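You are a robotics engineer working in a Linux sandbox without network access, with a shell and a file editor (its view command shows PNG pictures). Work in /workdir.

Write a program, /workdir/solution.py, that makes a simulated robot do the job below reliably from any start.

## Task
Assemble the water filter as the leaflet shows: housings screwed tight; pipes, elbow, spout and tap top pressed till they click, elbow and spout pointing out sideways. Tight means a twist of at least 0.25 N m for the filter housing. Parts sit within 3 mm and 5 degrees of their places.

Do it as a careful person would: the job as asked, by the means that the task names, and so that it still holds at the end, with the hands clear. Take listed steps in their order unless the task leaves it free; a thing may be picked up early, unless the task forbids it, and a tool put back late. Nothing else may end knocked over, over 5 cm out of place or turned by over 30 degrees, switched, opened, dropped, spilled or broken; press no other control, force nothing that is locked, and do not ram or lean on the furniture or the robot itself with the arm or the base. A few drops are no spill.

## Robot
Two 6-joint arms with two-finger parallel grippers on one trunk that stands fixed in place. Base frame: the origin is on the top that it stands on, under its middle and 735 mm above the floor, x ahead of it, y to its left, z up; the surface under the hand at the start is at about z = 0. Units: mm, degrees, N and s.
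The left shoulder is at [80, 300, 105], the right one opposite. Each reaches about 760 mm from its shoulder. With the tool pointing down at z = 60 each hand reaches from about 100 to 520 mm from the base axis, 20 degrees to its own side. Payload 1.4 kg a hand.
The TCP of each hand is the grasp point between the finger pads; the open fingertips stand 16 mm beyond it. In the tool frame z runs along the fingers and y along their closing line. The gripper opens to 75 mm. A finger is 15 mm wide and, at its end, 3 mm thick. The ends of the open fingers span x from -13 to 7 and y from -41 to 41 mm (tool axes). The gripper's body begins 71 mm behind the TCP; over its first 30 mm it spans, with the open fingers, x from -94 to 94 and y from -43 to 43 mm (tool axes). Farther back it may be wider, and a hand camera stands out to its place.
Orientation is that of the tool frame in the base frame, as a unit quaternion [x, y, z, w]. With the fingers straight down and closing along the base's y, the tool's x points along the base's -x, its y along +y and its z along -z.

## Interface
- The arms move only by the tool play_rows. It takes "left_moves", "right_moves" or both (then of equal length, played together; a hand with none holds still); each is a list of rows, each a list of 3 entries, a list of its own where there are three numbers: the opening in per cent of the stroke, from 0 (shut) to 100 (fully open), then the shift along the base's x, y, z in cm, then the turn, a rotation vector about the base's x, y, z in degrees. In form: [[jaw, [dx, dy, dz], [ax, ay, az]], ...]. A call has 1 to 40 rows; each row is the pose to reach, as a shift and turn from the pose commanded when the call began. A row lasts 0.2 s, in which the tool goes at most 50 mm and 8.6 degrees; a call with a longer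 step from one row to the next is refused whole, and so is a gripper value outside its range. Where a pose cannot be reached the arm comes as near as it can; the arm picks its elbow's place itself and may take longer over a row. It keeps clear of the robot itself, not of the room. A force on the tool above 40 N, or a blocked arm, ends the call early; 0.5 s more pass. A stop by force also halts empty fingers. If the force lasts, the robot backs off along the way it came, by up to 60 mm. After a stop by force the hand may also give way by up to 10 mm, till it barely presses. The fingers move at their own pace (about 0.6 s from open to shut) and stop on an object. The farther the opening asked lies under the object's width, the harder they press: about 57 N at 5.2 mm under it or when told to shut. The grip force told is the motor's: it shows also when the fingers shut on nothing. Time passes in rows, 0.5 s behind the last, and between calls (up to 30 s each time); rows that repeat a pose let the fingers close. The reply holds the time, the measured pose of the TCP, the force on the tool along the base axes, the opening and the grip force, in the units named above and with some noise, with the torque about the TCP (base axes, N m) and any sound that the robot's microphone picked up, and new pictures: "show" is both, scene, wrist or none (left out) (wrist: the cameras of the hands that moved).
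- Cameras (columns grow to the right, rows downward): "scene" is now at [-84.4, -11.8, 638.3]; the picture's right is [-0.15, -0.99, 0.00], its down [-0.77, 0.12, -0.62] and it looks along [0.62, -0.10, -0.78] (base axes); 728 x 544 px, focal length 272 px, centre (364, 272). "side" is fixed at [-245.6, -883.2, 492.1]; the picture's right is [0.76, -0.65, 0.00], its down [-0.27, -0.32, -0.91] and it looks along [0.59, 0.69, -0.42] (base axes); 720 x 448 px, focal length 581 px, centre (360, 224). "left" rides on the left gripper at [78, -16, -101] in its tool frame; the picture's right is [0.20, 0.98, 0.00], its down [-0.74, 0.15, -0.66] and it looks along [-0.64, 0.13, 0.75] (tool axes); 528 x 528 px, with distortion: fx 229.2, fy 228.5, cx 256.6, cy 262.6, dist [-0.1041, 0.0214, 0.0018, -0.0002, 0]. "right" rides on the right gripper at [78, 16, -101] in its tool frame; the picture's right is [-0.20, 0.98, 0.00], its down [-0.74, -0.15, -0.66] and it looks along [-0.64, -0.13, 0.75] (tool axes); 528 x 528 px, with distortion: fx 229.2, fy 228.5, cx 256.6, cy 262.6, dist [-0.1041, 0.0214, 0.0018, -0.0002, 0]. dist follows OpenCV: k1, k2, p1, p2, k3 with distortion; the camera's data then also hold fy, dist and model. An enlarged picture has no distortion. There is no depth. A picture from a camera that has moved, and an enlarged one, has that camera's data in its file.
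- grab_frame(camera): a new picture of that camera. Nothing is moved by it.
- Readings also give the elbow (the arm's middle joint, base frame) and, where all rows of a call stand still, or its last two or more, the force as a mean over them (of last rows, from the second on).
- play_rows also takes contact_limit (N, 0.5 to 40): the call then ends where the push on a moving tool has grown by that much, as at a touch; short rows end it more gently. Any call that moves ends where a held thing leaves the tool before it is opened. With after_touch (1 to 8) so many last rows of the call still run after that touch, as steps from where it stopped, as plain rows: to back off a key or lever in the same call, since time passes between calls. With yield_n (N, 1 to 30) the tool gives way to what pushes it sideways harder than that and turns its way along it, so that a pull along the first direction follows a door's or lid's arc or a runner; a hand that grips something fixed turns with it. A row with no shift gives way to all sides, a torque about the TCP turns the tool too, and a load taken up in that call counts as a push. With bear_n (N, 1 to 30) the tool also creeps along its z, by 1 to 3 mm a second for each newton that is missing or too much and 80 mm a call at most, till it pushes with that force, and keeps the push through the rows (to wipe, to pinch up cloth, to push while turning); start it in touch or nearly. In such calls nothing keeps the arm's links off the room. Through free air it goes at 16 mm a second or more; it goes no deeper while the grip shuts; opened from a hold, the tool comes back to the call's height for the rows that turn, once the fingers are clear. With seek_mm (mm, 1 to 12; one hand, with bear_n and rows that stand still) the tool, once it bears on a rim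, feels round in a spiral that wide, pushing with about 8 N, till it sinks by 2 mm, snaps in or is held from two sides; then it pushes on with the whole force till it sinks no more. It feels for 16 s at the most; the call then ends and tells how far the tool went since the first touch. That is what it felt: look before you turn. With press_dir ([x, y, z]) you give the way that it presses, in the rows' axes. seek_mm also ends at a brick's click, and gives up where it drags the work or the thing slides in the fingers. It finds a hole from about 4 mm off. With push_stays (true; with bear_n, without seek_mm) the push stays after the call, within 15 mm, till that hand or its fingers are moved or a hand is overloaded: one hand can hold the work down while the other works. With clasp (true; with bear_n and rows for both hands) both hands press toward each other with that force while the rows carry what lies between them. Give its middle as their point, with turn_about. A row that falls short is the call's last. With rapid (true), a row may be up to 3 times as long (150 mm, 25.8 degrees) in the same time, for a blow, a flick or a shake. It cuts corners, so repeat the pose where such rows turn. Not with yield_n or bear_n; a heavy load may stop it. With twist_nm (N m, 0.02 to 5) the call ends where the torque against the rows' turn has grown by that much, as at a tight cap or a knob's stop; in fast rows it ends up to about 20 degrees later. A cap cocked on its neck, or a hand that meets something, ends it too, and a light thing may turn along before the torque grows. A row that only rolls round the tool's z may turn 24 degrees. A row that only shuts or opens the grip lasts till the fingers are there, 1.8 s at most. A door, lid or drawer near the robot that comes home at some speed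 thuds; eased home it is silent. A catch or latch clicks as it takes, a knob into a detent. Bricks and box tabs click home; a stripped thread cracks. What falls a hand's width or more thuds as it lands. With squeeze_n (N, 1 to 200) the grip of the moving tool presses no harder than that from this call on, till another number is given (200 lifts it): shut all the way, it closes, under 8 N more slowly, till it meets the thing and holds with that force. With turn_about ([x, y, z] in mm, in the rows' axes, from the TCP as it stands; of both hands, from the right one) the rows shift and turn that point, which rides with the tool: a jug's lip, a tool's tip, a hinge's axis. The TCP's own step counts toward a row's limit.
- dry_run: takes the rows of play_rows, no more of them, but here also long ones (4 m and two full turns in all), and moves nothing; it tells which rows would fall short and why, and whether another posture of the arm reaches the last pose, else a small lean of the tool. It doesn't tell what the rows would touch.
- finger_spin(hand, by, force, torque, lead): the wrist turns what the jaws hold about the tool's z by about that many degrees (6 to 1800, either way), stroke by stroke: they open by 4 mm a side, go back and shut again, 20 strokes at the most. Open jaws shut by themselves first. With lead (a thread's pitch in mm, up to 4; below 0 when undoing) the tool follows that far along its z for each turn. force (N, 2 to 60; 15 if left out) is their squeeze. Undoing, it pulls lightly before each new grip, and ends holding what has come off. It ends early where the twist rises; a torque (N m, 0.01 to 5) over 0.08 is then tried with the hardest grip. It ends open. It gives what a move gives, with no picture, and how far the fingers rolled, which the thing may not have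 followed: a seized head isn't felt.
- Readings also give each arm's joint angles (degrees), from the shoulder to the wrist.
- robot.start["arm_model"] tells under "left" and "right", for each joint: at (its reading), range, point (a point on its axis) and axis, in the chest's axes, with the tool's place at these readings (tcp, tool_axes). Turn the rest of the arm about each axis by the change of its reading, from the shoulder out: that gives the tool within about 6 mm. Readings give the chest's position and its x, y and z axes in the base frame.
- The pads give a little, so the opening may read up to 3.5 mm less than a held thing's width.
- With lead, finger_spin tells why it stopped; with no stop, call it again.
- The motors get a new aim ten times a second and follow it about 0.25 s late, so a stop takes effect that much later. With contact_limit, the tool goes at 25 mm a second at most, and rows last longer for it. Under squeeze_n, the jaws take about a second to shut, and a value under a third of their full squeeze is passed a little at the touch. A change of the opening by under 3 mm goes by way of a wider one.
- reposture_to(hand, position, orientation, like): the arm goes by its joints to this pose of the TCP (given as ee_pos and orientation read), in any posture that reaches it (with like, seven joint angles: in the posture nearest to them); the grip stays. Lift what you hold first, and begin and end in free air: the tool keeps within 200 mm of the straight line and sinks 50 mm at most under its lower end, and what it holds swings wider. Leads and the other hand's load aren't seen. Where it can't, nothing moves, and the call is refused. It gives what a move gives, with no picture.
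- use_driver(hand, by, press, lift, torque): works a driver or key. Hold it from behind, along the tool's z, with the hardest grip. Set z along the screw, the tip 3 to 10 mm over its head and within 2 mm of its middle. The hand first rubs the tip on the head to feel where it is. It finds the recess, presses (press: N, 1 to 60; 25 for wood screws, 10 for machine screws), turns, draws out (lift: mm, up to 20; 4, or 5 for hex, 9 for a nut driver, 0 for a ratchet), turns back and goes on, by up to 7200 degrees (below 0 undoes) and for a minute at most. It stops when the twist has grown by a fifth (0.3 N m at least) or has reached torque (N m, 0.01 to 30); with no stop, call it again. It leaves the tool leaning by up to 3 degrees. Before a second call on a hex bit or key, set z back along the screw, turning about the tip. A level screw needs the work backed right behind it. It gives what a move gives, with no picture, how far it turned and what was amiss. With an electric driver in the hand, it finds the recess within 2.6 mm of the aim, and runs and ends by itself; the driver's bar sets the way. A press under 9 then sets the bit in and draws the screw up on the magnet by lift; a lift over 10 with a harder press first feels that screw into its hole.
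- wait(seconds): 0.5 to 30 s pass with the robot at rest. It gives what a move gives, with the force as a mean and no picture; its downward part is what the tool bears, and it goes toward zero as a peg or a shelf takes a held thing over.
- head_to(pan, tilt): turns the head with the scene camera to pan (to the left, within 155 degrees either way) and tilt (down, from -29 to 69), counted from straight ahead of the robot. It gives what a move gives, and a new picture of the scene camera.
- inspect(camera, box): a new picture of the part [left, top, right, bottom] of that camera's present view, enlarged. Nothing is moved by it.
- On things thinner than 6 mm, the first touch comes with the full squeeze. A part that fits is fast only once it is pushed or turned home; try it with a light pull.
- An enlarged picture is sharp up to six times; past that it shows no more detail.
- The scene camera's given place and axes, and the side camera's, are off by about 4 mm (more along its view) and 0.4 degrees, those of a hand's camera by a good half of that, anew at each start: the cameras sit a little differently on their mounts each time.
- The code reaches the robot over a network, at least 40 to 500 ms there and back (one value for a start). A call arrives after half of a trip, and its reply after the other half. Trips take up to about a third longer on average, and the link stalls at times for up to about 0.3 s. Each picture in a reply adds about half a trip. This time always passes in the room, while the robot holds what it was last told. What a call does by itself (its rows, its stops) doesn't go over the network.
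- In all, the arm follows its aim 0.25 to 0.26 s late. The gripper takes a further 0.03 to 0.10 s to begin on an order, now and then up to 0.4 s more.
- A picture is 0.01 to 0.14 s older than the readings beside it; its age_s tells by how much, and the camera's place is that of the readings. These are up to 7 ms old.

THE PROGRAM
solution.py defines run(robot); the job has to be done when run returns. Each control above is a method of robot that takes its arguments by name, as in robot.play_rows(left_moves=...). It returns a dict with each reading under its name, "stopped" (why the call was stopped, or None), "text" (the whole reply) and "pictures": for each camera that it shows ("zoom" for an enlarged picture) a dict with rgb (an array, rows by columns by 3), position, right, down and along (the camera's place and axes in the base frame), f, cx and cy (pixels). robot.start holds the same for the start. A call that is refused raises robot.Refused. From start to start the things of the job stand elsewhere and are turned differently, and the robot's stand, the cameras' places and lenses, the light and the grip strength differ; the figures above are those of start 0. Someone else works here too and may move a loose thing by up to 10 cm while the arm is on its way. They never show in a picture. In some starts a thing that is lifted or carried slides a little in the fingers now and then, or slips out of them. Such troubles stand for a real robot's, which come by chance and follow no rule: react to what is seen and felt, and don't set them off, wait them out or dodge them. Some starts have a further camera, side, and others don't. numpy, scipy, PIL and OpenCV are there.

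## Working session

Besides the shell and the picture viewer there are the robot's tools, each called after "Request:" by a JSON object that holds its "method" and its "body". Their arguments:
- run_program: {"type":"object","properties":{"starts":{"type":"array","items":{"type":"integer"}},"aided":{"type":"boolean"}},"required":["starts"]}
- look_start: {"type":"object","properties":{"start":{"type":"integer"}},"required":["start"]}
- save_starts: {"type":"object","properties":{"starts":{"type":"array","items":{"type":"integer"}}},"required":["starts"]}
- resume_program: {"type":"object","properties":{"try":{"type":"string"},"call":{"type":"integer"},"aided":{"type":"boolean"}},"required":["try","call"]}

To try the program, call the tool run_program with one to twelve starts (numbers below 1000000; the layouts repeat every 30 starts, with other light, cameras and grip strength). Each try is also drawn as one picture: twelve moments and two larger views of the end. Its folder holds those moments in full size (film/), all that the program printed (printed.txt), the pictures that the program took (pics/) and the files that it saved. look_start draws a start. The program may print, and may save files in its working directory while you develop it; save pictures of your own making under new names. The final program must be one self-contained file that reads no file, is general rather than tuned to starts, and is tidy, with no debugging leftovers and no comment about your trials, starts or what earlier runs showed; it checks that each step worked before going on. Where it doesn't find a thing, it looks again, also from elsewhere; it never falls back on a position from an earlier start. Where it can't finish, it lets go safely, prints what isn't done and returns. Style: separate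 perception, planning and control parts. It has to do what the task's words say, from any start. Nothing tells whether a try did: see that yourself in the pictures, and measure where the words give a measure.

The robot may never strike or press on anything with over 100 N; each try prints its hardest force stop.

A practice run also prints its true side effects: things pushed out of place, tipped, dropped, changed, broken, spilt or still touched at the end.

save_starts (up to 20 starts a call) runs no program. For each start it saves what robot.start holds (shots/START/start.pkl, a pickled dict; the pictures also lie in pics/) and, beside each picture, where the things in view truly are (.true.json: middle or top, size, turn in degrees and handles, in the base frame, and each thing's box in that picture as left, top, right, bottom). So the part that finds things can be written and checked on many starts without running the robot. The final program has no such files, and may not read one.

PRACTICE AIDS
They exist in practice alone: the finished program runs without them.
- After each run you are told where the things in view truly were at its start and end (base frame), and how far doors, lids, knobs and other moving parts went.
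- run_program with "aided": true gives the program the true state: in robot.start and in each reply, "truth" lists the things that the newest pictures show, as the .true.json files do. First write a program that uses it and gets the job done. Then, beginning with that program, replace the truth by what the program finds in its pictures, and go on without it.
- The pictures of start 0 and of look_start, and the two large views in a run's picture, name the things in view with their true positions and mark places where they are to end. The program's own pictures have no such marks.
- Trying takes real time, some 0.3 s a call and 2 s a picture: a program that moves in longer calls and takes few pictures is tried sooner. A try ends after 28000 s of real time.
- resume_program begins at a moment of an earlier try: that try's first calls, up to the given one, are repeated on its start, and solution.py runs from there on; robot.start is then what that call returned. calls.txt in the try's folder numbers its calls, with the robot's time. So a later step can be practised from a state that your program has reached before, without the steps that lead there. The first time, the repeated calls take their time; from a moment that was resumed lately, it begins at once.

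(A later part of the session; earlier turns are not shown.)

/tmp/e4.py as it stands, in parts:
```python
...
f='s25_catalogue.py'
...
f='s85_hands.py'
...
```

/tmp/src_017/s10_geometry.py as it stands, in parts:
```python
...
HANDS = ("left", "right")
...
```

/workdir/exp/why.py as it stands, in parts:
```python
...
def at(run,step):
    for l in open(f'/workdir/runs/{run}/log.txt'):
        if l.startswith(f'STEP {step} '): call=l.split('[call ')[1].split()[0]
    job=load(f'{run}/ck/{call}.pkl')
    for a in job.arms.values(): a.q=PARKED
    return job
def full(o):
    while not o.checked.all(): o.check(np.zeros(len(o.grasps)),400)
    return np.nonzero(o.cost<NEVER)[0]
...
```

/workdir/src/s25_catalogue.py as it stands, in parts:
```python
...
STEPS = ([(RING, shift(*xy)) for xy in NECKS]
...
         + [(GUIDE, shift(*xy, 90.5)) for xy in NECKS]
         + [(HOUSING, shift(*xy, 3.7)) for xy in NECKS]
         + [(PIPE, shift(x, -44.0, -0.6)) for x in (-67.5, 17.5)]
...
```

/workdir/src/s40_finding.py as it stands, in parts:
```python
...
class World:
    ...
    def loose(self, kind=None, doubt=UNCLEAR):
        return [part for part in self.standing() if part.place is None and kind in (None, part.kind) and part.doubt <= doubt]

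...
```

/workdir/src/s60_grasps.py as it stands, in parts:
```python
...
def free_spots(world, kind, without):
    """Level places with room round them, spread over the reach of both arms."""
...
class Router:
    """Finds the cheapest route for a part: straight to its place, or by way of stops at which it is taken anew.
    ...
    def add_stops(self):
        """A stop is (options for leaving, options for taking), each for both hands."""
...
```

```bash
cd /workdir && cat src/s25_catalogue.py; cat exp/why.py
```

```text
from s20_shapes import *  #DEV

# ======================================================================================
# CATALOGUE: the parts, the base, the work board and the robot's own body.
# A part's frame has its origin at the bottom and z up, as it stands once it is fitted.
# ======================================================================================


def tipped(*degrees, axis=0):
    return [turn(axis, angle * DEG) for angle in degrees]


class Kind:
    """A sort of part.
    grips: (a, b, half width, closing direction or None for any) lines along which it may be pinched.
    rests: the ways it lies on a flat top. shaky: for each, what it costs to leave it so.
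    leans: further ways to look for it.
    entry: how far it slides into its place. hover: the height above its place from which it is lowered.
    drop: how far above its place it may be let go. finish: what makes it fast. pinned: it enters by a pin.
    play: how far it may lie aside in its place. sure: the share of its outline that a clear sighting shows."""

    def __init__(self, name, solids, colour, grips, rests, entry, drop, leans=(), twin=None, is_round=True,
                 hover=None, finish=None, body=None, sure=0.55, pinned=False, shaky=None, play=0.8):
        self.name, self.shape, self.colour, self.grips = name, Shape(solids), colour, grips
        self.rests, self.leans, self.is_round, self.finish, self.sure = rests, list(leans), is_round, finish, sure
        self.entry, self.drop, self.hover, self.pinned = entry, drop, hover or entry + 13.0, pinned
        self.leeway, self.shaky, self.play = 0.0 if finish else drop - 3.0, shaky or [0.0] * len(rests), play
        self.twins = np.array([np.eye(4)] + ([] if twin is None else [twin]))
        self.body = Rods.of(body) if body else self.shape.rods
        self.hull = thinned(self.shape.skin, np.clip(self.shape.reach / 5, 4.0, 10.0))
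        self.corners = self.shape.skin[ConvexHull(self.shape.skin).vertices]

    def equals(self, steps):
        """Moves that leave the part looking the same."""
        spins = turn(2, np.arange(steps if self.is_round else 1) * 2 * math.pi / steps)
        return (self.twins[:, None] @ spins).reshape(-1, 4, 4)

    def apart(self, A, B):
        """The distance and the angle between two poses of the part."""
        best = []
        for twin in self.twins:
            C = A @ twin
            angle = angle_between(C[:3, 2], B[:3, 2]) if self.is_round else norm(difference(C, B)[3:])
            best.append((angle, norm(apply(C, self.shape.middle) - apply(B, self.shape.middle))))
        return min(best)[::-1]

    def levelled(self, T):
        """The pose turned about the part's middle to the nearest way of lying on a flat top."""
        up, ups = T[2, :3], (np.array(self.rests)[:, None] @ self.twins)[..., 2, :3].reshape(-1, 3)
        if self.is_round:
            ups = np.c_[np.outer(norm(ups[:, :2]), unit(up[:2] + 1e-9)), ups[:, 2]]
        nearest = ups[(ups @ up).argmax()]
        rotation = exp_rotation(unit(np.cross(nearest, up)) * angle_between(nearest, up))
        return T @ pose(rotation, self.shape.middle - rotation @ self.shape.middle)


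def end_for_end(length):
    return shift(z=length) @ turn(0, math.pi)


def cartridge_kind(name, tint):
    return Kind(name, [rod(0, 100, 18.05, tint, bore=6.1)], tint, [(30, 100, 18.0, None)], tipped(0, 90),
                entry=24.1, drop=3.0, twin=end_for_end(100.0))


def spout_solids():
    arc = [(31.2 - 31.2 * math.cos(t), 0, 141 + 31.2 * math.sin(t)) for t in np.linspace(0, math.pi, 11)]
    bends = [(0, 0, 53)] + arc + [(62.4, 0, 126)]
    return ([rod(0, 14, 4.7, CHROME, rims=(1, 0)), rod(14, 45.3, 12.1, CHROME), rod(45.3, 53, 12.1, CHROME, 5.2, rims=(0, 0))]
            + [rod(a, b, 4.65, CHROME, rims=(0, b is bends[-1])) for a, b in zip(bends, bends[1:])])


def pipe_solids():
    solids = [rod((-14.5, 0, 26.4), (14.5, 0, 26.4), 6.0, BLUE, rims=(0, 0))]
    for x in (-20, 20):
        solids += [rod((x, 0, 0), (x, 0, 13.2), 3.85, BLUE, rims=(1, 0)), rod((x, 0, 13.2), (x, 0, 34.5), 6.5, NEUTRAL)]
    return solids


RING = Kind("seal ring", [rod(0, 4.6, 29.5, RED, bore=24.7)], RED, [(0, 4.6, 29.5, None)], tipped(0),
            entry=16.9, drop=9.0, leans=tipped(15, 30, 45, 60, 80), twin=end_for_end(4.6), sure=0.65)
SEDIMENT = cartridge_kind("white sediment cartridge", WHITE)
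CARBON = cartridge_kind("black carbon cartridge", BLACK)
RESIN = cartridge_kind("orange resin cartridge", ORANGE)
CARTRIDGES = (SEDIMENT, CARBON, RESIN)
GUIDE = Kind("top guide", [rod(0, 9.5, 5.4, NEUTRAL, rims=(1, 0)), rod(9.5, 19.8, 16.0, NEUTRAL),
                           rod(19.8, 23, 16.0, NEUTRAL, 13.0, rims=(0, 1))], NEUTRAL,
             [(9.5, 19.8, 16.0, None)], tipped(0, 41.5, 90, 180), entry=9.5, drop=5.2, pinned=True, play=2.0)
HOUSING = Kind("housing", [rod(0, 16, 27.6, BLUE, bore=25.4), rod(16, 96.7, 27.2, ANY, rims=(0, 0), clear=True),
                           rod(96.7, 116, 27.4, BLUE), rod(116, 119, 27.4, BLUE, 24.5, rims=(0, 1))], BLUE,
               [(40, 116, 27.4, None)], tipped(0, 90, 180), entry=13.2, drop=10.2, hover=122.0, finish="screw",
               body=[rod(0, 119, 27.6, BLUE)], sure=0.43)
PIPE = Kind("link pipe", pipe_solids(), BLUE,
            [((-13, 0, 26.4), (13, 0, 26.4), 6.0, None), (13.2, 34.5, 26.5, EX)]
            + [((x - 3.5, 0, 17.25), (x + 3.5, 0, 17.25), 17.25, EZ) for x in (-20, 20)], tipped(0, 90, 180),
            entry=10.2, drop=5.0, leans=tipped(60, 120), twin=turn(2, math.pi), is_round=False, finish="click",
            sure=0.5, pinned=True, shaky=(25.0, 0.0, 2.0))
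ELBOW = Kind("elbow", [rod(0, 0.7, 3.2, GREEN, 3.87, rims=(1, 0)), rod(0.7, 13.9, 3.87, GREEN, rims=(SOFT, 0)),
                       rod(13.9, 36.4, 7.37, GREEN, rims=(1, SOFT)), rod(36.4, 38.0, 7.37, GREEN, 6.1, rims=(0, 1)),
                       rod((5, 0, 29), (25.6, 0, 29), 5.37, GREEN, rims=(0, SOFT)),
                       rod((25.6, 0, 29), (26.5, 0, 29), 5.37, GREEN, 4.5, rims=(0, 1))], GREEN,
             [(13.9, 36.6, 7.4, None), ((9.6, 0, 24.2), (9.6, 0, 33.8), 17.0, EX), (1.0, 11.3, 3.9, EX),
              ((11.3, 0, 29), (25.6, 0, 29), 5.35, EZ), ((-3.6, 0, 19), (3.6, 0, 19), 19.0, EZ)],
             [turn(0, side * 90 * DEG) @ turn(2, side * -4.4 * DEG) for side in (1, -1)] + tipped(180),
             entry=11.2, drop=5.0, leans=tipped(0, 55, -55) + tipped(-90, axis=1), is_round=False, finish="click",
             pinned=True, shaky=(0.0, 0.0, 6.0),
             body=[rod(0, 13.9, 3.9, GREEN), rod(13.9, 37.7, 7.4, GREEN), rod((5, 0, 29), (26.5, 0, 29), 5.35, GREEN)])
TRIM = Kind("trim ring", [rod(0, 11.5, 20.0, CHROME, bore=10.65)], CHROME, [(0, 11.5, 20.0, None)], tipped(0),
            entry=12.8, drop=6.0, leans=tipped(25, 50, 90), twin=end_for_end(11.5), sure=0.52, play=1.5)
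SPOUT = Kind("spout", spout_solids(), CHROME, [(14, 45.3, 12.0, None), (55, 139, 5.0, None)], tipped(93, -93),
             entry=14.0, drop=5.0, is_round=False, finish="click", sure=0.42, pinned=True)
SPOUT_STEM = Shape(spout_solids()[:4])
TAP = Kind("tap top", [rod(0, 20, 16.0, BLUE, bore=4.0, bores=(1, 0)), rod(20, 22, 16.0, BLUE, 14.0, rims=(0, 1))],
           BLUE, [(0, 20, 16.0, None)], tipped(0, 90, 180), entry=13.9, drop=6.0, leans=tipped(25), finish="click")
POINTERS = (ELBOW, SPOUT)

# The base's frame: origin in the middle of its top, x toward the spout.
NECKS = [(x, 27.0) for x in (-110.0, -25.0, 60.0)]
SOCKETS = [(x, -44.0) for x in (-140.0, -87.5, -47.5, -2.5, 37.5)]
BASE_HEIGHT = 36.7
BASE_BLOCK = Block.box((-165, -70, -BASE_HEIGHT), (165, 70, 0))


def upright(xy, height, radius, bore=0.0, foot=0.0, tint=NEUTRAL, rims=(1, 1)):
    return rod((*xy, foot), (*xy, height), radius, tint, bore=bore, rims=rims, bores=(0, 1))


def base_shape():
    solids = [upright(xy, 16.9, 23.75, 19.4) for xy in NECKS] + [upright(xy, 24.1, 5.42, rims=(0, 1)) for xy in NECKS]
    solids += [upright(xy, 9.6, 8.43, 4.3) for xy in SOCKETS] + [upright((135, 30), 12.8, 9.9, 5.33)]
    solids += [upright((135, -40), 3.5, 11.0), upright((135, -40), 16.4, 3.6, foot=3.5, tint=ANY, rims=(0, 1))]
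    lines = [((-158, s * 69.85, -2.9), (158, s * 69.85, -2.9), s * EY, EZ, NEUTRAL) for s in (1, -1)]
    lines += [((s * 164.7, -63, -2.9), (s * 164.7, 63, -2.9), s * EX, EZ, NEUTRAL) for s in (1, -1)]
    return Shape(solids, lines, [Block.box((-162, -67, -BASE_HEIGHT), (162, 67, -3.5))])


def box_rim(low, high, radius):
    """Rods along the twelve edges of a box."""
    corners = np.array(list(itertools.product(*zip(low, high))), float)
    return Rods.of([rod(a, b, radius, ANY) for a, b in itertools.combinations(corners, 2) if np.sum(a != b) == 1])


BASE = base_shape()
BASE_RIM = box_rim((-163, -68, 2 - BASE_HEIGHT), (163, 68, -2), 5.0)

# The leaflet's steps in their order: the kind of part and its place on the base.
STEPS = ([(RING, shift(*xy)) for xy in NECKS]
         + [(kind, shift(*xy)) for kind, xy in zip(CARTRIDGES, NECKS)]
         + [(GUIDE, shift(*xy, 90.5)) for xy in NECKS]
         + [(HOUSING, shift(*xy, 3.7)) for xy in NECKS]
         + [(PIPE, shift(x, -44.0, -0.6)) for x in (-67.5, 17.5)]
         + [(ELBOW, shift(-140.0, -44.0, -1.6) @ turn(2, math.pi)), (TRIM, shift(135.0, 30.0)),
            (SPOUT, shift(135.0, 30.0, -1.2)), (TAP, shift(135.0, -40.0, 2.5))])

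# Where a part can be stood upright and loose, to be taken anew: on the base, and in the holders of the board.
BASE_SOCKETS = {ELBOW: [shift(-140.0, -44.0, 1.0), shift(135.0, 30.0, -1.1)], SPOUT: [shift(135.0, 30.0, -1.2)]}
SMALL_HOLDERS = [(6.2, -214.9), (6.2, -254.9), (6.2, -299.9), (6.2, -339.9), (8.2, -406.8)]
BOARD_SOCKETS = {ELBOW: [shift(*xy) for xy in SMALL_HOLDERS],
                 PIPE: [shift(6.2, y) @ turn(2, math.pi / 2) for y in (-234.9, -319.9)]}
THREAD_PITCH, THREAD_TURNS = 3.0, 3.0

# The board's frame: origin on its top, x away from the robot. Holders, leaflet and walls are fixed to it.
BOARD_TOP = 12.0
BOARD_BLOCK = Block.box((-133.5, -449, -60), (371, 449, 0))
LEAFLET_BLOCK = Block([(x, y, z) for y in (-19, -443) for x, z in ((177, 0), (330, 264), (371, 264), (371, 0))])
HOLDERS = [[upright((-78.8, y), 12.3, 11.15, 6.1) for y in (225.1, 310.2, 395.2)],
           [upright(xy, 10.6, 9.9, 4.7) for xy in SMALL_HOLDERS], [upright((96.4, -240.0), 31.5, 17.0, 12.6)]]
SOCKET_HOLDERS = Shape(HOLDERS[1] + HOLDERS[2])
RAILS = [rod((x, y - 31, 4.4), (x, y + 31, 4.4), 3.6, NEUTRAL) for x in (-95.5, -63.0) for y in (-225, -310, -395)]
BOARD = Shape(sum(HOLDERS, []), [((-133.3, -440, -1), (-133.3, 440, -1), -EX, EZ, ANY),
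                                 ((371.4, 20, -1), (371.4, 440, -1), EX, EZ, ANY),
                                 ((-120, 449.1, -1), (360, 449.1, -1), EY, EZ, ANY),
                                 ((-120, -449.1, -1), (150, -449.1, -1), -EY, EZ, ANY),
                                 ((177.1, -20, 2), (177.1, -441, 2), -EZ, -EX, NEUTRAL)])
BOARD_RIM = Rods.of([rod((*a, -5), (*b, -5), 6.0, ANY) for a, b in zip(
    ((-133, -449), (-133, 449), (371, 620), (371, -449)), ((-133, 449), (371, 449), (371, -449), (-133, -449)))])
TABLE_HALF_WIDTH = 620.0
BOARD_SOLIDS = ([BOARD_BLOCK, LEAFLET_BLOCK, Rods.of(RAILS)] + [Rods.of(group) for group in HOLDERS]
                + [Block.box((372, -2000, -500), (900, 2000, 1500)),
                   Block.box((-1500, TABLE_HALF_WIDTH + 5, -500), (900, 2000, 1500))])

# What stands still in the robot's frame: the table, the head's pole and the feet of the arms.
TABLE_BLOCK = Block.box((-2000, -2000, -500), (2000, 2000, 0))
ROBOT_SOLIDS = [Rods.of([rod((0, 0, 0), (0, 0, 40), 58, ANY), rod((0, 0, 0), (-90, 0, 700), 34, ANY)])]
for foot in ARM_FOOT.values():
    ROBOT_SOLIDS += [Block.box(foot + (-38, -105, -5), foot + (42, 105, 8)),
                     Rods.of([rod(foot, foot + (0, 0, 70), 46, ANY)])]

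# The hand in the tool frame. A finger by its sections: z, the x of its back edge, its thickness.
FINGER_FRONT, FINGER_TIP, FULL_OPENING = 6.5, 16.0, 75.0
FINGER_SECTIONS = np.array([(16, -8, 3), (8, -13, 4.5), (0, -20, 6), (-10, -29, 8), (-23, -40, 12), (-42, -61, 18),
                            (-53, -96, 23), (-68, -96, 23)], float)


def finger_back(z):
    return np.interp(-z, -FINGER_SECTIONS[:, 0], FINGER_SECTIONS[:, 1])


def hand_spheres():
    """Rows of x, y, z, radius, the finger that the sphere moves with, and the gap to leave round it."""
    rows = []
    for z in (14.4, 10.5, 5.5, -1.5, -10.5, -22.0, -37.0, -56.0):
        r = np.interp(-z, -FINGER_SECTIONS[:, 0], FINGER_SECTIONS[:, 2]) / 2
        back, front = finger_back(z) + r, FINGER_FRONT - r
        rows += [(x, side * r, z, r, side, np.interp(-z, (-10, 20, 56), (0.7, 2.0, 4.0))) for side in (1, -1)
                 for x in np.linspace(back, front, 2 + int((front - back) / max(5.0, 2.2 * r)))]
    rows += [(x, y, -75, 15, 0, 4) for x in (-80, -56, -32, -9) for y in (-29, 0, 29)]
    rows += [(-44, 0, z, 30, 0, 5) for z in (-105, -135, -165)] + [(-80, 0, -97, 17, 0, 5)]
    rows += [(x, 0, -116 + 0.1 * x, 11, 0, 4) for x in (-5, 15, 35, 55)] + [(78, 0, -104, 22, 0, 4)]
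    return np.array(rows, float)


HAND = hand_spheres()
FINGERTIPS = HAND[:, 2] > 0.0
HAND_SAMPLE = (np.arange(len(HAND)) % 3 == 0) | (HAND[:, 2] < -90.0)
# The robot refuses to bring the hand's spheres nearer than this to its own body.
SELF_MARGINS = np.interp(-HAND[:, 2], (-15, 0, 22, 56, 75, 110), (2, 15, 21, 14, 27, 5))
CAMERA_SIDE = {"left": -16.0, "right": 16.0}
# Spheres that cover the arm: the link that they ride on, x, y, z, radius.
ARM = np.array([(1, 0, 0, z, 46) for z in (130, 195, 264)] + [(2, -55, 0, z, 42) for z in (15, 70, 130, 190)]
               + [(2, -60, y, 245, 36) for y in (-18, 18)] + [(3, 0, 0, 40, 36), (3, 0, 0, 74, 36), (3, -55, 0, 74, 34)], float)


def hand_points(hand, opening):
    """The centres of the hand's spheres in the tool frame, for one opening or for several."""
    points = HAND[:, :3] + np.asarray(opening, float)[..., None, None] / 2 * HAND[:, 4:5] * EY
    points[..., 1] += CAMERA_SIDE[hand] * np.clip((HAND[:, 0] + 5) / 83, 0, 1) * (HAND[:, 2] < -100)
    return points


def arm_points(frames):
    return np.stack([apply(frames[int(row[0])], row[1:4]) for row in ARM], -2)


def arm_solid(hand, q):
    """A whole arm as rods; the last one stands for the fingers."""
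    f = link_frames(hand, q)
    ends = [((0, 0, 0, 50), (0, 20, 0, 105), 46), ((1, 0, 0, -25), (1, 0, 0, 290), 46), ((2, -55, 0, -20), (2, -60, 0, 270), 42),
            ((3, 0, 0, 0), (3, -15, 0, 100), 46), ((6, -44, 0, -166), (6, -44, 0, -55), 62),
            ((6, -10, 0, -112), (6, 96, 0, -104), 34), ((6, -12, 0, -60), (6, -4, 0, 16), 52)]
    return Rods.of([rod(apply(f[a[0]], a[1:]), apply(f[b[0]], b[1:]), radius, ANY) for a, b, radius in ends])


@functools.lru_cache(maxsize=64)
def finger_screens(opening):
    """The two fingers as solids that hide things from the hand's camera, a little larger than they are."""
    front = [(x, y, z + 2.0 * (z > 15)) for z, back, thick in FINGER_SECTIONS[:6]
             for x in (back - 2.0, FINGER_FRONT + 1.5) for y in (-0.8, thick + 2.0)]
    rear = [(x, y, z) for x in (-98, FINGER_FRONT + 1.5) for y in (-1, 25) for z in (-48, -70)]
    return [Block((np.array(corners) + (0, opening / 2, 0)) * (1, side, 1)) for side in (1, -1) for corners in (front, rear)]
from ck import *
import glob
def at(run,step):
    for l in open(f'/workdir/runs/{run}/log.txt'):
        if l.startswith(f'STEP {step} '): call=l.split('[call ')[1].split()[0]
    job=load(f'{run}/ck/{call}.pkl')
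    for a in job.arms.values(): a.q=PARKED
    return job
def full(o):
    while not o.checked.all(): o.check(np.zeros(len(o.grasps)),400)
    return np.nonzero(o.cost<NEVER)[0]
def tilts(o,ok):
    if not len(ok): return ''
    t=angle_between(o.tool(ok)[:,:3,2],-EZ)/DEG
    return f'tilt {t.min():.0f}..{t.max():.0f} mincost {o.cost[ok].min():.1f}'
if __name__=='__main__':
    job=at(sys.argv[1],int(sys.argv[2])); W=job.world; kind,place=STEPS[int(sys.argv[2])]
    print('base',W.base[:3,3],math.atan2(W.base[1,0],W.base[0,0])/DEG,'place',(W.base@place)[:3,3],'yb',W.board[1,3])
    for p in W.loose(kind):
        print('part',p.middle,'up',p.T[2,:3]); R=Router(W,job.arms,p,W.base@place); print(route(R))
        for h in HANDS:
            for n,o in (('first',R.first[h]),('last',R.last[h])):
                ok=full(o); print('  ',h,n,len(o.cost),len(ok),tilts(o,ok))
```

```bash
cd /workdir/exp && export OMP_NUM_THREADS=1; for s in 10 11 12 16 18 19 1 4 13 14; do echo "== $s"; python3 why.py 019_start$s 16 2>&1 | tail -8; done
```

```text
== 10
base [356.4 101.7  46.6] -90.70386257854716 place [384.7 -33.7  44.7] yb 100.93281891362534
part [509.6 127.4  21.3] up [-0.   1.  -0.1]
NONE take=True
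   left first 229 3 tilt 11..35 mincost 2.1
   left last 136 38 tilt 30..89 mincost 1.4
   right first 217 0 
   right last 68 25 tilt 44..89 mincost 1.7
== 11
base [351.3   1.1  46.5] -89.67705935450631 place [ 382.1 -133.7   45.4] yb -1.9261759397165226
part [ 393.1 -316.5   22.9] up [-0.   1.  -0.1]
NONE take=True
   left first 34 0 
   left last 119 30 tilt 45..90 mincost 1.8
   right first 230 98 tilt 3..60 mincost 0.0
   right last 80 44 tilt 30..89 mincost 1.5
== 12
base [360.3 -90.6  48.3] -90.32225060032792 place [ 389.6 -225.7   48. ] yb -90.261414985903
part [ 389.2 -389.5   21.6] up [-0.2  1.   0. ]
NONE take=True
   left first 87 0 
   left last 120 20 tilt 60..90 mincost 2.9
   right first 215 63 tilt 11..56 mincost 0.0
   right last 90 32 tilt 45..90 mincost 1.5
== 16
base [349.9  51.4  48.1] -90.15814372178481 place [379.5 -83.6  46.6] yb 50.48665754271092
part [500.7 126.7  21.2] up [-0.   1.  -0.1]
NONE take=True
   left first 251 9 tilt 3..27 mincost 0.4
   left last 118 34 tilt 45..89 mincost 1.6
   right first 302 0 
   right last 74 38 tilt 29..90 mincost 1.5
== 18
base [376.9  12.4  47.1] -88.93827341467708 place [ 409.4 -122.1   46.1] yb 1.1559327324947892
part [225.7  -0.   16.8] up [-0.4  0.9  0. ]
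NONE take=True
   left first 221 74 tilt 7..65 mincost 0.0
   left last 112 32 tilt 45..90 mincost 1.9
   right first 305 101 tilt 7..59 mincost 0.0
   right last 83 46 tilt 30..90 mincost 1.5
== 19
base [346.1 -45.   47.6] -89.92771178166636 place [ 376.3 -180.    46.2] yb -43.93886928680955
part [ 484.4 -186.2   20.7] up [ 0.   1.  -0.1]
NONE take=True
   left first 305 0 
   left last 122 28 tilt 45..90 mincost 2.2
   right first 234 29 tilt 3..48 mincost 0.1
   right last 97 47 tilt 30..90 mincost 1.5
== 1
base [356.7  98.7  47.5] -90.19446433555888 place [386.2 -36.4  45.9] yb 98.15440754769999
part [430.9 413.9  21.8] up [ 0.   1.  -0.1]
NONE take=True
   left first 180 46 tilt 3..55 mincost 0.0
   left last 127 35 tilt 45..90 mincost 1.4
   right first 0 0 
   right last 78 31 tilt 30..90 mincost 1.7
== 4
base [346.7 -95.9  47.7] -89.74045598887464 place [ 377.3 -230.7   46.4] yb -97.11862405358309
part [ 367.5 -220.4   44.6] up [-0.8 -0.7 -0.1]
NONE take=False
   left first 252 0 
   left last 105 18 tilt 60..90 mincost 2.9
   right first 254 0 
   right last 98 37 tilt 45..90 mincost 1.5
== 13
base [347.8   2.2  47. ] -89.60434828705833 place [ 378.7 -132.6   45.6] yb 1.07646817901613
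part [ 467.4 -263.8   20.8] up [-0.  -1.  -0.1]
8.1
  right w10 gc2.0 z[-0.5  0.8 -0.3]: tilt35 c2.0 at[ 454. -173.   27.] up[-0.  -1.  -0.1] > tilt75 c4.1 at[ 379. -133.   46.] up[ 0. -0.  1.]S
   left first 176 0 
   left last 119 32 tilt 45..90 mincost 1.8
   right first 262 16 tilt 4..35 mincost 0.3
   right last 86 47 tilt 30..90 mincost 1.5
== 14
part [ 157.2 -396.8    9.7] up [-0. -1. -0.]
12.4
  right w24 gc2.1 z[0.  0.9 0.5]: tilt28 c0.2 at[ 172. -488.   14.] up[-0. -1. -0.] > tilt27 c0.1 at[ 218. -611.   14.] up[ 0.  -1.  -0.1]
  right w10 gc1.5 z[ 0.   0.9 -0.5]: tilt33 c0.0 at[ 218. -611.   14.] up[ 0.  -1.  -0.1] > tilt59 c1.5 at[ 379. -238.   46.] up[-0. -0.  1.]S
   left first 32 0 
   left last 115 16 tilt 59..89 mincost 3.0
   right first 312 32 tilt 2..39 mincost 0.0
   right last 88 29 tilt 59..90 mincost 1.5
```

```bash
cd /workdir/exp && cat ck.py; cat > w3.py <<'E'
from why import *
job=at(sys.argv[1],16); W=job.world; kind,place=STEPS[16]
p=W.loose(kind)[0]
print('reach',kind.shape.reach, 'spots', np.array(free_spots(W,kind,[p])).round())
R=Router(W,job.arms,p,W.base@place)
for h in HANDS:
    g=R.grasps[h]; f=R.first[h]; l=R.last[h]; a=full(f); b=full(l)
    print(h,len(g))
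    desc=lambda i: f"w{g.width[i]:.0f} p{g.T[i,:3,3].round()} z{g.T[i,:3,2].round(2)} y{g.T[i,:3,1].round(2)}"
    print(' common',set(f.ids[a])&set(l.ids[b]))
    for i in sorted(set(l.ids[b])): print('   last',i,desc(i))
R.add_stops(); print(len(R.stops))
for h in HANDS:
    for way in (0,1):
        ids=set()
        for st in R.stops:
            o=st[way][h]; ids|=set(o.ids)
        print(h,way,len(ids), sorted(ids&set(R.last[h].ids[full(R.last[h])])))
E
export OMP_NUM_THREADS=1; python3 w3.py 019_start11
```

```text
import os,sys
os.environ['OMP_NUM_THREADS']=os.environ['OPENBLAS_NUM_THREADS']='1'
sys.path.insert(0,'/workdir/src'); os.chdir('/workdir/exp')
import numpy as np, pickle
np.set_printoptions(precision=1,suppress=True,linewidth=170)
import s90_job as J
from s90_job import *
import devlog
def load(path):
    g=vars(J); names=devlog._named(g)
    names.update({k:v for k,v in g.items() if isinstance(v,type)})
    class R: Refused=RuntimeError
    names['robot']=R(); names['none']={}
    class U(pickle.Unpickler):
        def persistent_load(s,k): return names[k]
        def find_class(s,m,n): return g[n] if n in g and isinstance(g[n],type) and 'numpy' not in m and 'scipy' not in m else super().find_class(m,n)
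    job=U(open('/workdir/runs/'+path,'rb')).load(); W=job.world
    if not hasattr(W,'holders'):
        W.holders=W.board
        for p in W.parts: p.doubt=int(p.doubtful); p.misses=0
    return job
def route(R):
    leg=R.best()
    if leg is None: return 'NONE take=%s'%R.can_take()
    tables={(way,hand):np.array([stop[way][hand].by_grasp() for stop in R.stops]).reshape(-1,len(g)) for way in (0,1) for hand,g in R.grasps.items()}
    legs,cost=R.cheapest(tables); out=[f'{cost:.1f}']
    for hand,grasp,take,leave,_,_ in legs:
        d=lambda o:(lambda k:f"tilt{angle_between(o.tool(k)[:3,2],-EZ)/DEG:.0f} c{o.cost[k]:.1f} at{o.part_pose(k)[:3,3].round()} up{o.part_pose(k)[2,:3].round(1)}{'S' if o.seated else ''}")(o.best_for(grasp))
        g=R.grasps[hand]
        out.append(f"  {hand} w{g.width[grasp]:.0f} gc{g.cost[grasp]:.1f} z{g.T[grasp][:3,2].round(1)}: {d(take[0]) if take[0] is not None else ''} > {d(leave[0])}")
    return '\n'.join(out)
reach 93.7721257866476 spots [[430. 313.  12.]]
left 1548
 common set()
   last 431 w24 p[ -0. -11.  45.] z[ 0.   0.9 -0.5] y[-1.  0.  0.]
   last 432 w24 p[ -0. -12.  41.] z[ 0.   1.  -0.3] y[-1.  0.  0.]
   last 448 w24 p[-0. -5. 39.] z[ 0.   0.9 -0.5] y[-1.  0.  0.]
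   last 1016 w10 p[-10.   0. 141.] z[ 0.7 -0.  -0.7] y[0. 1. 0.]
   last 1025 w10 p[ -6.   0. 134.] z[ 0.7 -0.  -0.7] y[0. 1. 0.]
   last 1052 w10 p[ -9.  -5. 116.] z[ 0.6  0.3 -0.7] y[-0.5  0.9  0. ]
   last 1071 w10 p[-10.  -6. 138.] z[ 0.8  0.4 -0.5] y[-0.5  0.9  0. ]
   last 1072 w10 p[-10.  -6. 135.] z[ 0.8  0.5 -0.3] y[-0.5  0.9  0. ]
   last 1076 w10 p[ -5.  -3. 133.] z[ 0.8  0.4 -0.5] y[-0.5  0.9  0. ]
   last 1077 w10 p[ -4.  -2. 131.] z[ 0.8  0.5 -0.3] y[-0.5  0.9  0. ]
   last 1083 w10 p[ -6. -10.  89.] z[ 0.4  0.8 -0.5] y[-0.9  0.5  0. ]
   last 1084 w10 p[ -6. -10.  86.] z[ 0.5  0.8 -0.3] y[-0.9  0.5  0. ]
   last 1109 w10 p[ -6. -10. 114.] z[ 0.4  0.8 -0.5] y[-0.9  0.5  0. ]
   last 1110 w10 p[ -6. -10. 111.] z[ 0.5  0.8 -0.3] y[-0.9  0.5  0. ]
   last 1111 w10 p[ -6. -10. 107.] z[ 0.5  0.9 -0. ] y[-0.9  0.5  0. ]
   last 1122 w10 p[ -3.  -5. 108.] z[ 0.4  0.8 -0.5] y[-0.9  0.5  0. ]
   last 1123 w10 p[ -2.  -4. 107.] z[ 0.5  0.8 -0.3] y[-0.9  0.5  0. ]
   last 1124 w10 p[ -2.  -3. 105.] z[ 0.5  0.9 -0. ] y[-0.9  0.5  0. ]
   last 1134 w10 p[ -6. -10. 138.] z[ 0.4  0.8 -0.5] y[-0.9  0.5  0. ]
   last 1135 w10 p[ -6. -10. 135.] z[ 0.5  0.8 -0.3] y[-0.9  0.5  0. ]
   last 1136 w10 p[ -6. -10. 132.] z[ 0.5  0.9 -0. ] y[-0.9  0.5  0. ]
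   last 1144 w10 p[ -2.  -4. 131.] z[ 0.5  0.8 -0.3] y[-0.9  0.5  0. ]
   last 1145 w10 p[ -2.  -3. 130.] z[ 0.5  0.9 -0. ] y[-0.9  0.5  0. ]
   last 1155 w10 p[ -0. -11.  89.] z[ 0.   0.9 -0.5] y[-1.  0.  0.]
   last 1156 w10 p[ -0. -12.  86.] z[ 0.   1.  -0.3] y[-1.  0.  0.]
   last 1170 w10 p[-0. -5. 82.] z[ 0.   1.  -0.3] y[-1.  0.  0.]
   last 1182 w10 p[ -0. -11. 114.] z[ 0.   0.9 -0.5] y[-1.  0.  0.]
   last 1183 w10 p[ -0. -12. 111.] z[ 0.   1.  -0.3] y[-1.  0.  0.]
   last 1196 w10 p[ -0.  -5. 107.] z[ 0.   1.  -0.3] y[-1.  0.  0.]
   last 1208 w10 p[ -0. -12. 135.] z[ 0.   1.  -0.3] y[-1.  0.  0.]
right 1548
 common set()
   last 430 w24 p[ -0. -11.  45.] z[ 0.   0.9 -0.5] y[-1.  0.  0.]
   last 431 w24 p[ -0. -12.  41.] z[ 0.   1.  -0.3] y[-1.  0.  0.]
   last 448 w24 p[-0. -5. 39.] z[ 0.   0.9 -0.5] y[-1.  0.  0.]
   last 1082 w10 p[ -6. -10.  89.] z[ 0.4  0.8 -0.5] y[-0.9  0.5  0. ]
   last 1083 w10 p[ -6. -10.  86.] z[ 0.5  0.8 -0.3] y[-0.9  0.5  0. ]
   last 1108 w10 p[ -6. -10. 114.] z[ 0.4  0.8 -0.5] y[-0.9  0.5  0. ]
   last 1109 w10 p[ -6. -10. 111.] z[ 0.5  0.8 -0.3] y[-0.9  0.5  0. ]
   last 1121 w10 p[ -3.  -5. 108.] z[ 0.4  0.8 -0.5] y[-0.9  0.5  0. ]
   last 1122 w10 p[ -2.  -4. 107.] z[ 0.5  0.8 -0.3] y[-0.9  0.5  0. ]
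   last 1133 w10 p[ -6. -10. 138.] z[ 0.4  0.8 -0.5] y[-0.9  0.5  0. ]
   last 1134 w10 p[ -6. -10. 135.] z[ 0.5  0.8 -0.3] y[-0.9  0.5  0. ]
   last 1143 w10 p[ -2.  -4. 131.] z[ 0.5  0.8 -0.3] y[-0.9  0.5  0. ]
   last 1155 w10 p[ -0. -11.  89.] z[ 0.   0.9 -0.5] y[-1.  0.  0.]
   last 1156 w10 p[ -0. -12.  86.] z[ 0.   1.  -0.3] y[-1.  0.  0.]
   last 1170 w10 p[-0. -5. 82.] z[ 0.   1.  -0.3] y[-1.  0.  0.]
   last 1182 w10 p[ -0. -11. 114.] z[ 0.   0.9 -0.5] y[-1.  0.  0.]
   last 1183 w10 p[ -0. -12. 111.] z[ 0.   1.  -0.3] y[-1.  0.  0.]
   last 1184 w10 p[ -0. -12. 107.] z[ 0.  1. -0.] y[-1.  0.  0.]
   last 1196 w10 p[ -0.  -5. 107.] z[ 0.   1.  -0.3] y[-1.  0.  0.]
   last 1197 w10 p[ -0.  -4. 105.] z[ 0.  1. -0.] y[-1.  0.  0.]
   last 1208 w10 p[ -0. -12. 135.] z[ 0.   1.  -0.3] y[-1.  0.  0.]
   last 1209 w10 p[ -0. -12. 132.] z[ 0.  1. -0.] y[-1.  0.  0.]
   last 1217 w10 p[ -0.  -4. 130.] z[ 0.  1. -0.] y[-1.  0.  0.]
   last 1229 w10 p[  6. -10.  86.] z[-0.5  0.8 -0.3] y[-0.9 -0.5  0. ]
   last 1255 w10 p[  6. -10. 111.] z[-0.5  0.8 -0.3] y[-0.9 -0.5  0. ]
   last 1256 w10 p[  6. -10. 107.] z[-0.5  0.9 -0. ] y[-0.9 -0.5  0. ]
   last 1269 w10 p[  2.  -3. 105.] z[-0.5  0.9 -0. ] y[-0.9 -0.5  0. ]
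   last 1281 w10 p[  6. -10. 132.] z[-0.5  0.9 -0. ] y[-0.9 -0.5  0. ]
   last 1290 w10 p[  2.  -3. 130.] z[-0.5  0.9 -0. ] y[-0.9 -0.5  0. ]
   last 1488 w10 p[-5. -8. 92.] z[ 0.4  0.8 -0.5] y[ 0.9 -0.5  0. ]
   last 1489 w10 p[-4. -6. 95.] z[ 0.3  0.6 -0.7] y[ 0.9 -0.5  0. ]
   last 1490 w10 p[-2. -4. 96.] z[ 0.2  0.4 -0.9] y[ 0.9 -0.5  0. ]
   last 1514 w10 p[ -5.  -8. 117.] z[ 0.4  0.8 -0.5] y[ 0.9 -0.5  0. ]
   last 1515 w10 p[ -4.  -6. 119.] z[ 0.3  0.6 -0.7] y[ 0.9 -0.5  0. ]
   last 1516 w10 p[ -2.  -4. 121.] z[ 0.2  0.4 -0.9] y[ 0.9 -0.5  0. ]
   last 1526 w10 p[ -1.  -1. 115.] z[ 0.4  0.8 -0.5] y[ 0.9 -0.5  0. ]
   last 1527 w10 p[ -0.  -0. 115.] z[ 0.3  0.6 -0.7] y[ 0.9 -0.5  0. ]
   last 1528 w10 p[  1.   1. 115.] z[ 0.2  0.4 -0.9] y[ 0.9 -0.5  0. ]
   last 1536 w10 p[ -5.  -8. 142.] z[ 0.4  0.8 -0.5] y[ 0.9 -0.5  0. ]
   last 1537 w10 p[ -4.  -6. 144.] z[ 0.3  0.6 -0.7] y[ 0.9 -0.5  0. ]
   last 1538 w10 p[ -2.  -4. 145.] z[ 0.2  0.4 -0.9] y[ 0.9 -0.5  0. ]
   last 1545 w10 p[ -1.  -1. 139.] z[ 0.4  0.8 -0.5] y[ 0.9 -0.5  0. ]
   last 1546 w10 p[ -0.  -0. 140.] z[ 0.3  0.6 -0.7] y[ 0.9 -0.5  0. ]
   last 1547 w10 p[  1.   1. 139.] z[ 0.2  0.4 -0.9] y[ 0.9 -0.5  0. ]
24
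left 0 800 [np.int64(431), np.int64(432), np.int64(448), np.int64(1083), np.int64(1084), np.int64(1109), np.int64(1110), np.int64(1111), np.int64(1122), np.int64(1123), np.int64(1124), np.int64(1134), np.int64(1135), np.int64(1136), np.int64(1144), np.int64(1145), np.int64(1155), np.int64(1156), np.int64(1170), np.int64(1182), np.int64(1183), np.int64(1196), np.int64(1208)]
left 1 215 [np.int64(431), np.int64(432), np.int64(448), np.int64(1084), np.int64(1111), np.int64(1155), np.int64(1156), np.int64(1182), np.int64(1183), np.int64(1208)]
right 0 70 [np.int64(1490), np.int64(1515), np.int64(1516), np.int64(1528), np.int64(1537), np.int64(1538), np.int64(1547)]
right 1 0 []
```

```bash
cd /workdir && sed -n 1,175p src/s40_finding.py
```

```text
from s30_vision import *  #DEV

# ======================================================================================
# PERCEPTION, HIGH LEVEL: the model of the table, and finding things in pictures.
# ======================================================================================

FAINT = 0.68
# How far a sighting is in doubt: clear, faint and not yet looked at from close by, or faint even from there.
CLEAR, UNCHECKED, UNCLEAR = range(3)


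class Part:
    """One part: loose, held, or in a place on the base. T is its pose in the robot's frame.
    finished: nothing is left to do to it. wound: by how much it has been screwed on. misses: failed tries to take it."""

    def __init__(self, kind, T, doubt=CLEAR):
        self.kind, self.T, self.doubt, self.place, self.held = kind, T, doubt, None, False
        self.finished, self.wound, self.misses = False, 0.0, 0

    @property
    def middle(self):
        return apply(self.T, self.kind.shape.middle)

    def solid(self):
        return self.kind.body.moved(self.T)

    def screen(self):
        return self.kind.shape.opaque.moved(self.T)


class World:
    """What is known of the things on the table. holders: the pose of the board as a hand last saw its holders.
    refuted: (kind, point) of sightings that a close look did not bear out. shunned: tool poses that gave trouble."""

    def __init__(self, board):
        self.board, self.holders, self.base, self.parts = board, board, None, []
        self.refuted, self.shunned = [], []
        self.fixed = [TABLE_BLOCK] + ROBOT_SOLIDS + [solid.moved(board) for solid in BOARD_SOLIDS]
        self.floors = [TABLE_BLOCK, self.fixed[1 + len(ROBOT_SOLIDS)]]
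        self.fittings = ROBOT_SOLIDS + [solid.moved(board) for solid in BOARD_SOLIDS[1:-2]]

    def set_base(self, T):
        self.base = T
        for part in self.parts:
            if part.place is not None:
                part.T = T @ part.place

    def standing(self, without=()):
        return [part for part in self.parts if not part.held and part not in without]

    def loose(self, kind=None, doubt=UNCLEAR):
        return [part for part in self.standing() if part.place is None and kind in (None, part.kind) and part.doubt <= doubt]

    def refute(self, part):
        self.parts.remove(part)
        self.refuted.append((part.kind, part.middle))

    def touching(self, part):
        """The loose parts that lie against a part."""
        skin = apply(part.T, part.kind.hull)
        return [near for near in self.loose() if near is not part and near.solid().distance(skin).min() < 5.0]

    def base_solids(self):
        return [] if self.base is None else [BASE_BLOCK.moved(self.base), BASE.rods.moved(self.base)]

    def obstacles(self, without=()):
        return Obstacles(self.fixed + self.base_solids() + [part.solid() for part in self.standing(without)])

    def screens(self, without=(), base=True):
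        """The solids that can hide something."""
        solids = [part.screen() for part in self.standing(without)]
        return solids + self.fittings[-4:] + (self.base_solids() if base else [])

    def familiar(self, without=()):
        """The solids whose edges are accounted for."""
        return (self.fittings + [BOARD_RIM.moved(self.board), BASE_RIM.moved(self.base), BASE.rods.moved(self.base)]
                + [part.solid() for part in self.standing(without) if part.doubt == CLEAR])

    def floor(self, points):
        """The height of the table or of the board under points."""
        low, high = BOARD_BLOCK.bounds()
        local = points[..., :2] - self.board[:2, 3]
        return BOARD_TOP * ((local > low[:2]) & (local < high[:2])).all(-1)

    def over_base(self, points):
        return (np.abs(apply(inverse(self.base), points)[..., :2]) < BASE_BLOCK.bounds()[1][:2]).all(-1)

    def fixture(self, on_base):
        return self.base if on_base else self.holders

    def fixture_screens(self, on_base):
        return self.screens(base=False) if on_base else [part.screen() for part in self.standing()] + self.base_solids()

    def sockets(self, kind):
        return ([self.base @ socket for socket in BASE_SOCKETS.get(kind, [])]
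                + [self.holders @ socket for socket in BOARD_SOCKETS.get(kind, [])])

    def socket_under(self, part):
        """The pose of a loose part that stands in a socket, turned as it is; None if it does not."""
        for socket in self.sockets(part.kind):
            local = inverse(socket) @ part.T
            if norm(local[:3, 3] * (1.0, 1.0, 0.5)) < 7.0 and local[2, 2] > 0.9:
                return socket @ turn(2, math.atan2(local[1, 0] - local[0, 1], local[0, 0] + local[1, 1]))

    def intruders(self, kind, place):
        """The loose parts in the room that a part needs on its way down into a place."""
        column = np.concatenate([apply(lifted(place, rise * EZ), kind.hull) for rise in (0.0, kind.hover / 2, kind.hover)])
        return [part for part in self.loose() if part.solid().distance(column).min() < 1.0]

    def settled(self, part):
        """The pose in which a part comes to rest when it is let go in a socket or just over the table."""
        socketed, T = self.socket_under(part), part.kind.levelled(part.T)
        if socketed is not None:
            return socketed
        return lifted(T, (self.floor(part.middle) - apply(T, part.kind.corners)[:, 2].min()) * EZ)

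    def on_table(self, points):
        local = points[..., :2] - self.board[:2, 3]
        return (points[..., 0] > 20.0) & (local[..., 0] < 370.0) & (np.abs(local[..., 1]) < TABLE_HALF_WIDTH)


def from_above(view, height, low, high, step):
    """The colours of a level plane as a map (rows along x), and where on it each cell lies."""
    x, y = np.meshgrid(np.arange(low[0], high[0], step), np.arange(low[1], high[1], step), indexing="ij")
    cells = np.stack([x, y, np.full_like(x, height)], -1)
    return sample(view.colours(), view.project(cells)), cells


def rough_board(view):
    """The board is the tan rectangle on the grey table."""
    colours, cells = from_above(view, BOARD_TOP, (60, -1000), (700, 1000), 4.0)
    tan = np.log((colours[..., 0] + 5) / (colours[..., 2] + 5))
    tan = np.where(np.abs(tan) > 0.55, 0.0, tan).astype(np.float32)
    low, high = BOARD_BLOCK.bounds()
    rim, depth, width = 10, 70, round((high[1] - low[1]) / 4)
    pattern = np.full((rim + depth, width + 2 * rim), -1.0, np.float32)
    pattern[rim:, rim:-rim] = 0.0
    pattern[rim:, rim:-rim] = -pattern.sum() / (depth * width)
    match = cv2.filter2D(tan, -1, pattern, anchor=(0, 0))[:-rim - depth, :-width - 2 * rim]
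    row, column = np.unravel_index(match.argmax(), match.shape)
    return pose(position=cells[row + rim, column + rim] - (low[0] + 2, low[1] + 2, 0))


def white_balance(view, board):
    """The leaflet's paper tells the colour of the light."""
    across, up = np.meshgrid(np.linspace(-430, -30, 40), np.linspace(0.05, 0.6, 12))
    paper = np.stack([177 + 153 * up, across, 264 * up], -1).reshape(1, -1, 3)
    colours = sample(view.colours(), view.project(apply(board, paper[0]))[None])[0]
    white = np.median(colours[colours.sum(1) >= np.median(colours.sum(1))], 0)
    return np.clip(white / white[1], 0.85, 1.15)


def measure_board(views, rough):
    """Fits the board, which is level and square to the robot. Returns its pose and the correction of the camera."""
    seen, _ = fit_pose(rough, lambda T: [Outline(v, BOARD, T) for v in views], rough, information(12.0, 0.6),
                       widths=(14.0, 9.0, 6.0, 3.0, 1.5, 1.0))
    eye = pose(position=views[0].eye)
    board = eye @ pose(seen[:3, :3].T) @ inverse(eye) @ seen
    board[2, 3] = BOARD_TOP
    return board, board @ inverse(seen)


def quality(outlines, slack=1.5):
    """The share of outlines that lies on edges, and the evidence (mm of edge) that this gives."""
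    found, length = sum(outline.tally(slack) for outline in outlines) + np.array([0.0, 1e-6])
    return found / length, found - 0.3 * length


def base_guesses(view, world):
    """Likely poses of the base, a white slab with dark necks, in a view of the whole table."""
    step, size = 4.0, 101
    top = world.board[:3, 3] + (0, 0, BASE_HEIGHT)
    colours, cells = from_above(view, top[2], top[:2] - (400, 700), top[:2] + (370, 700), step)
    white = np.log(colours.min(-1) + 10) + np.log(0.6 + 0.4 * tint_likeness(colours, NEUTRAL))
    flat = cells.reshape(-1, 3)
```

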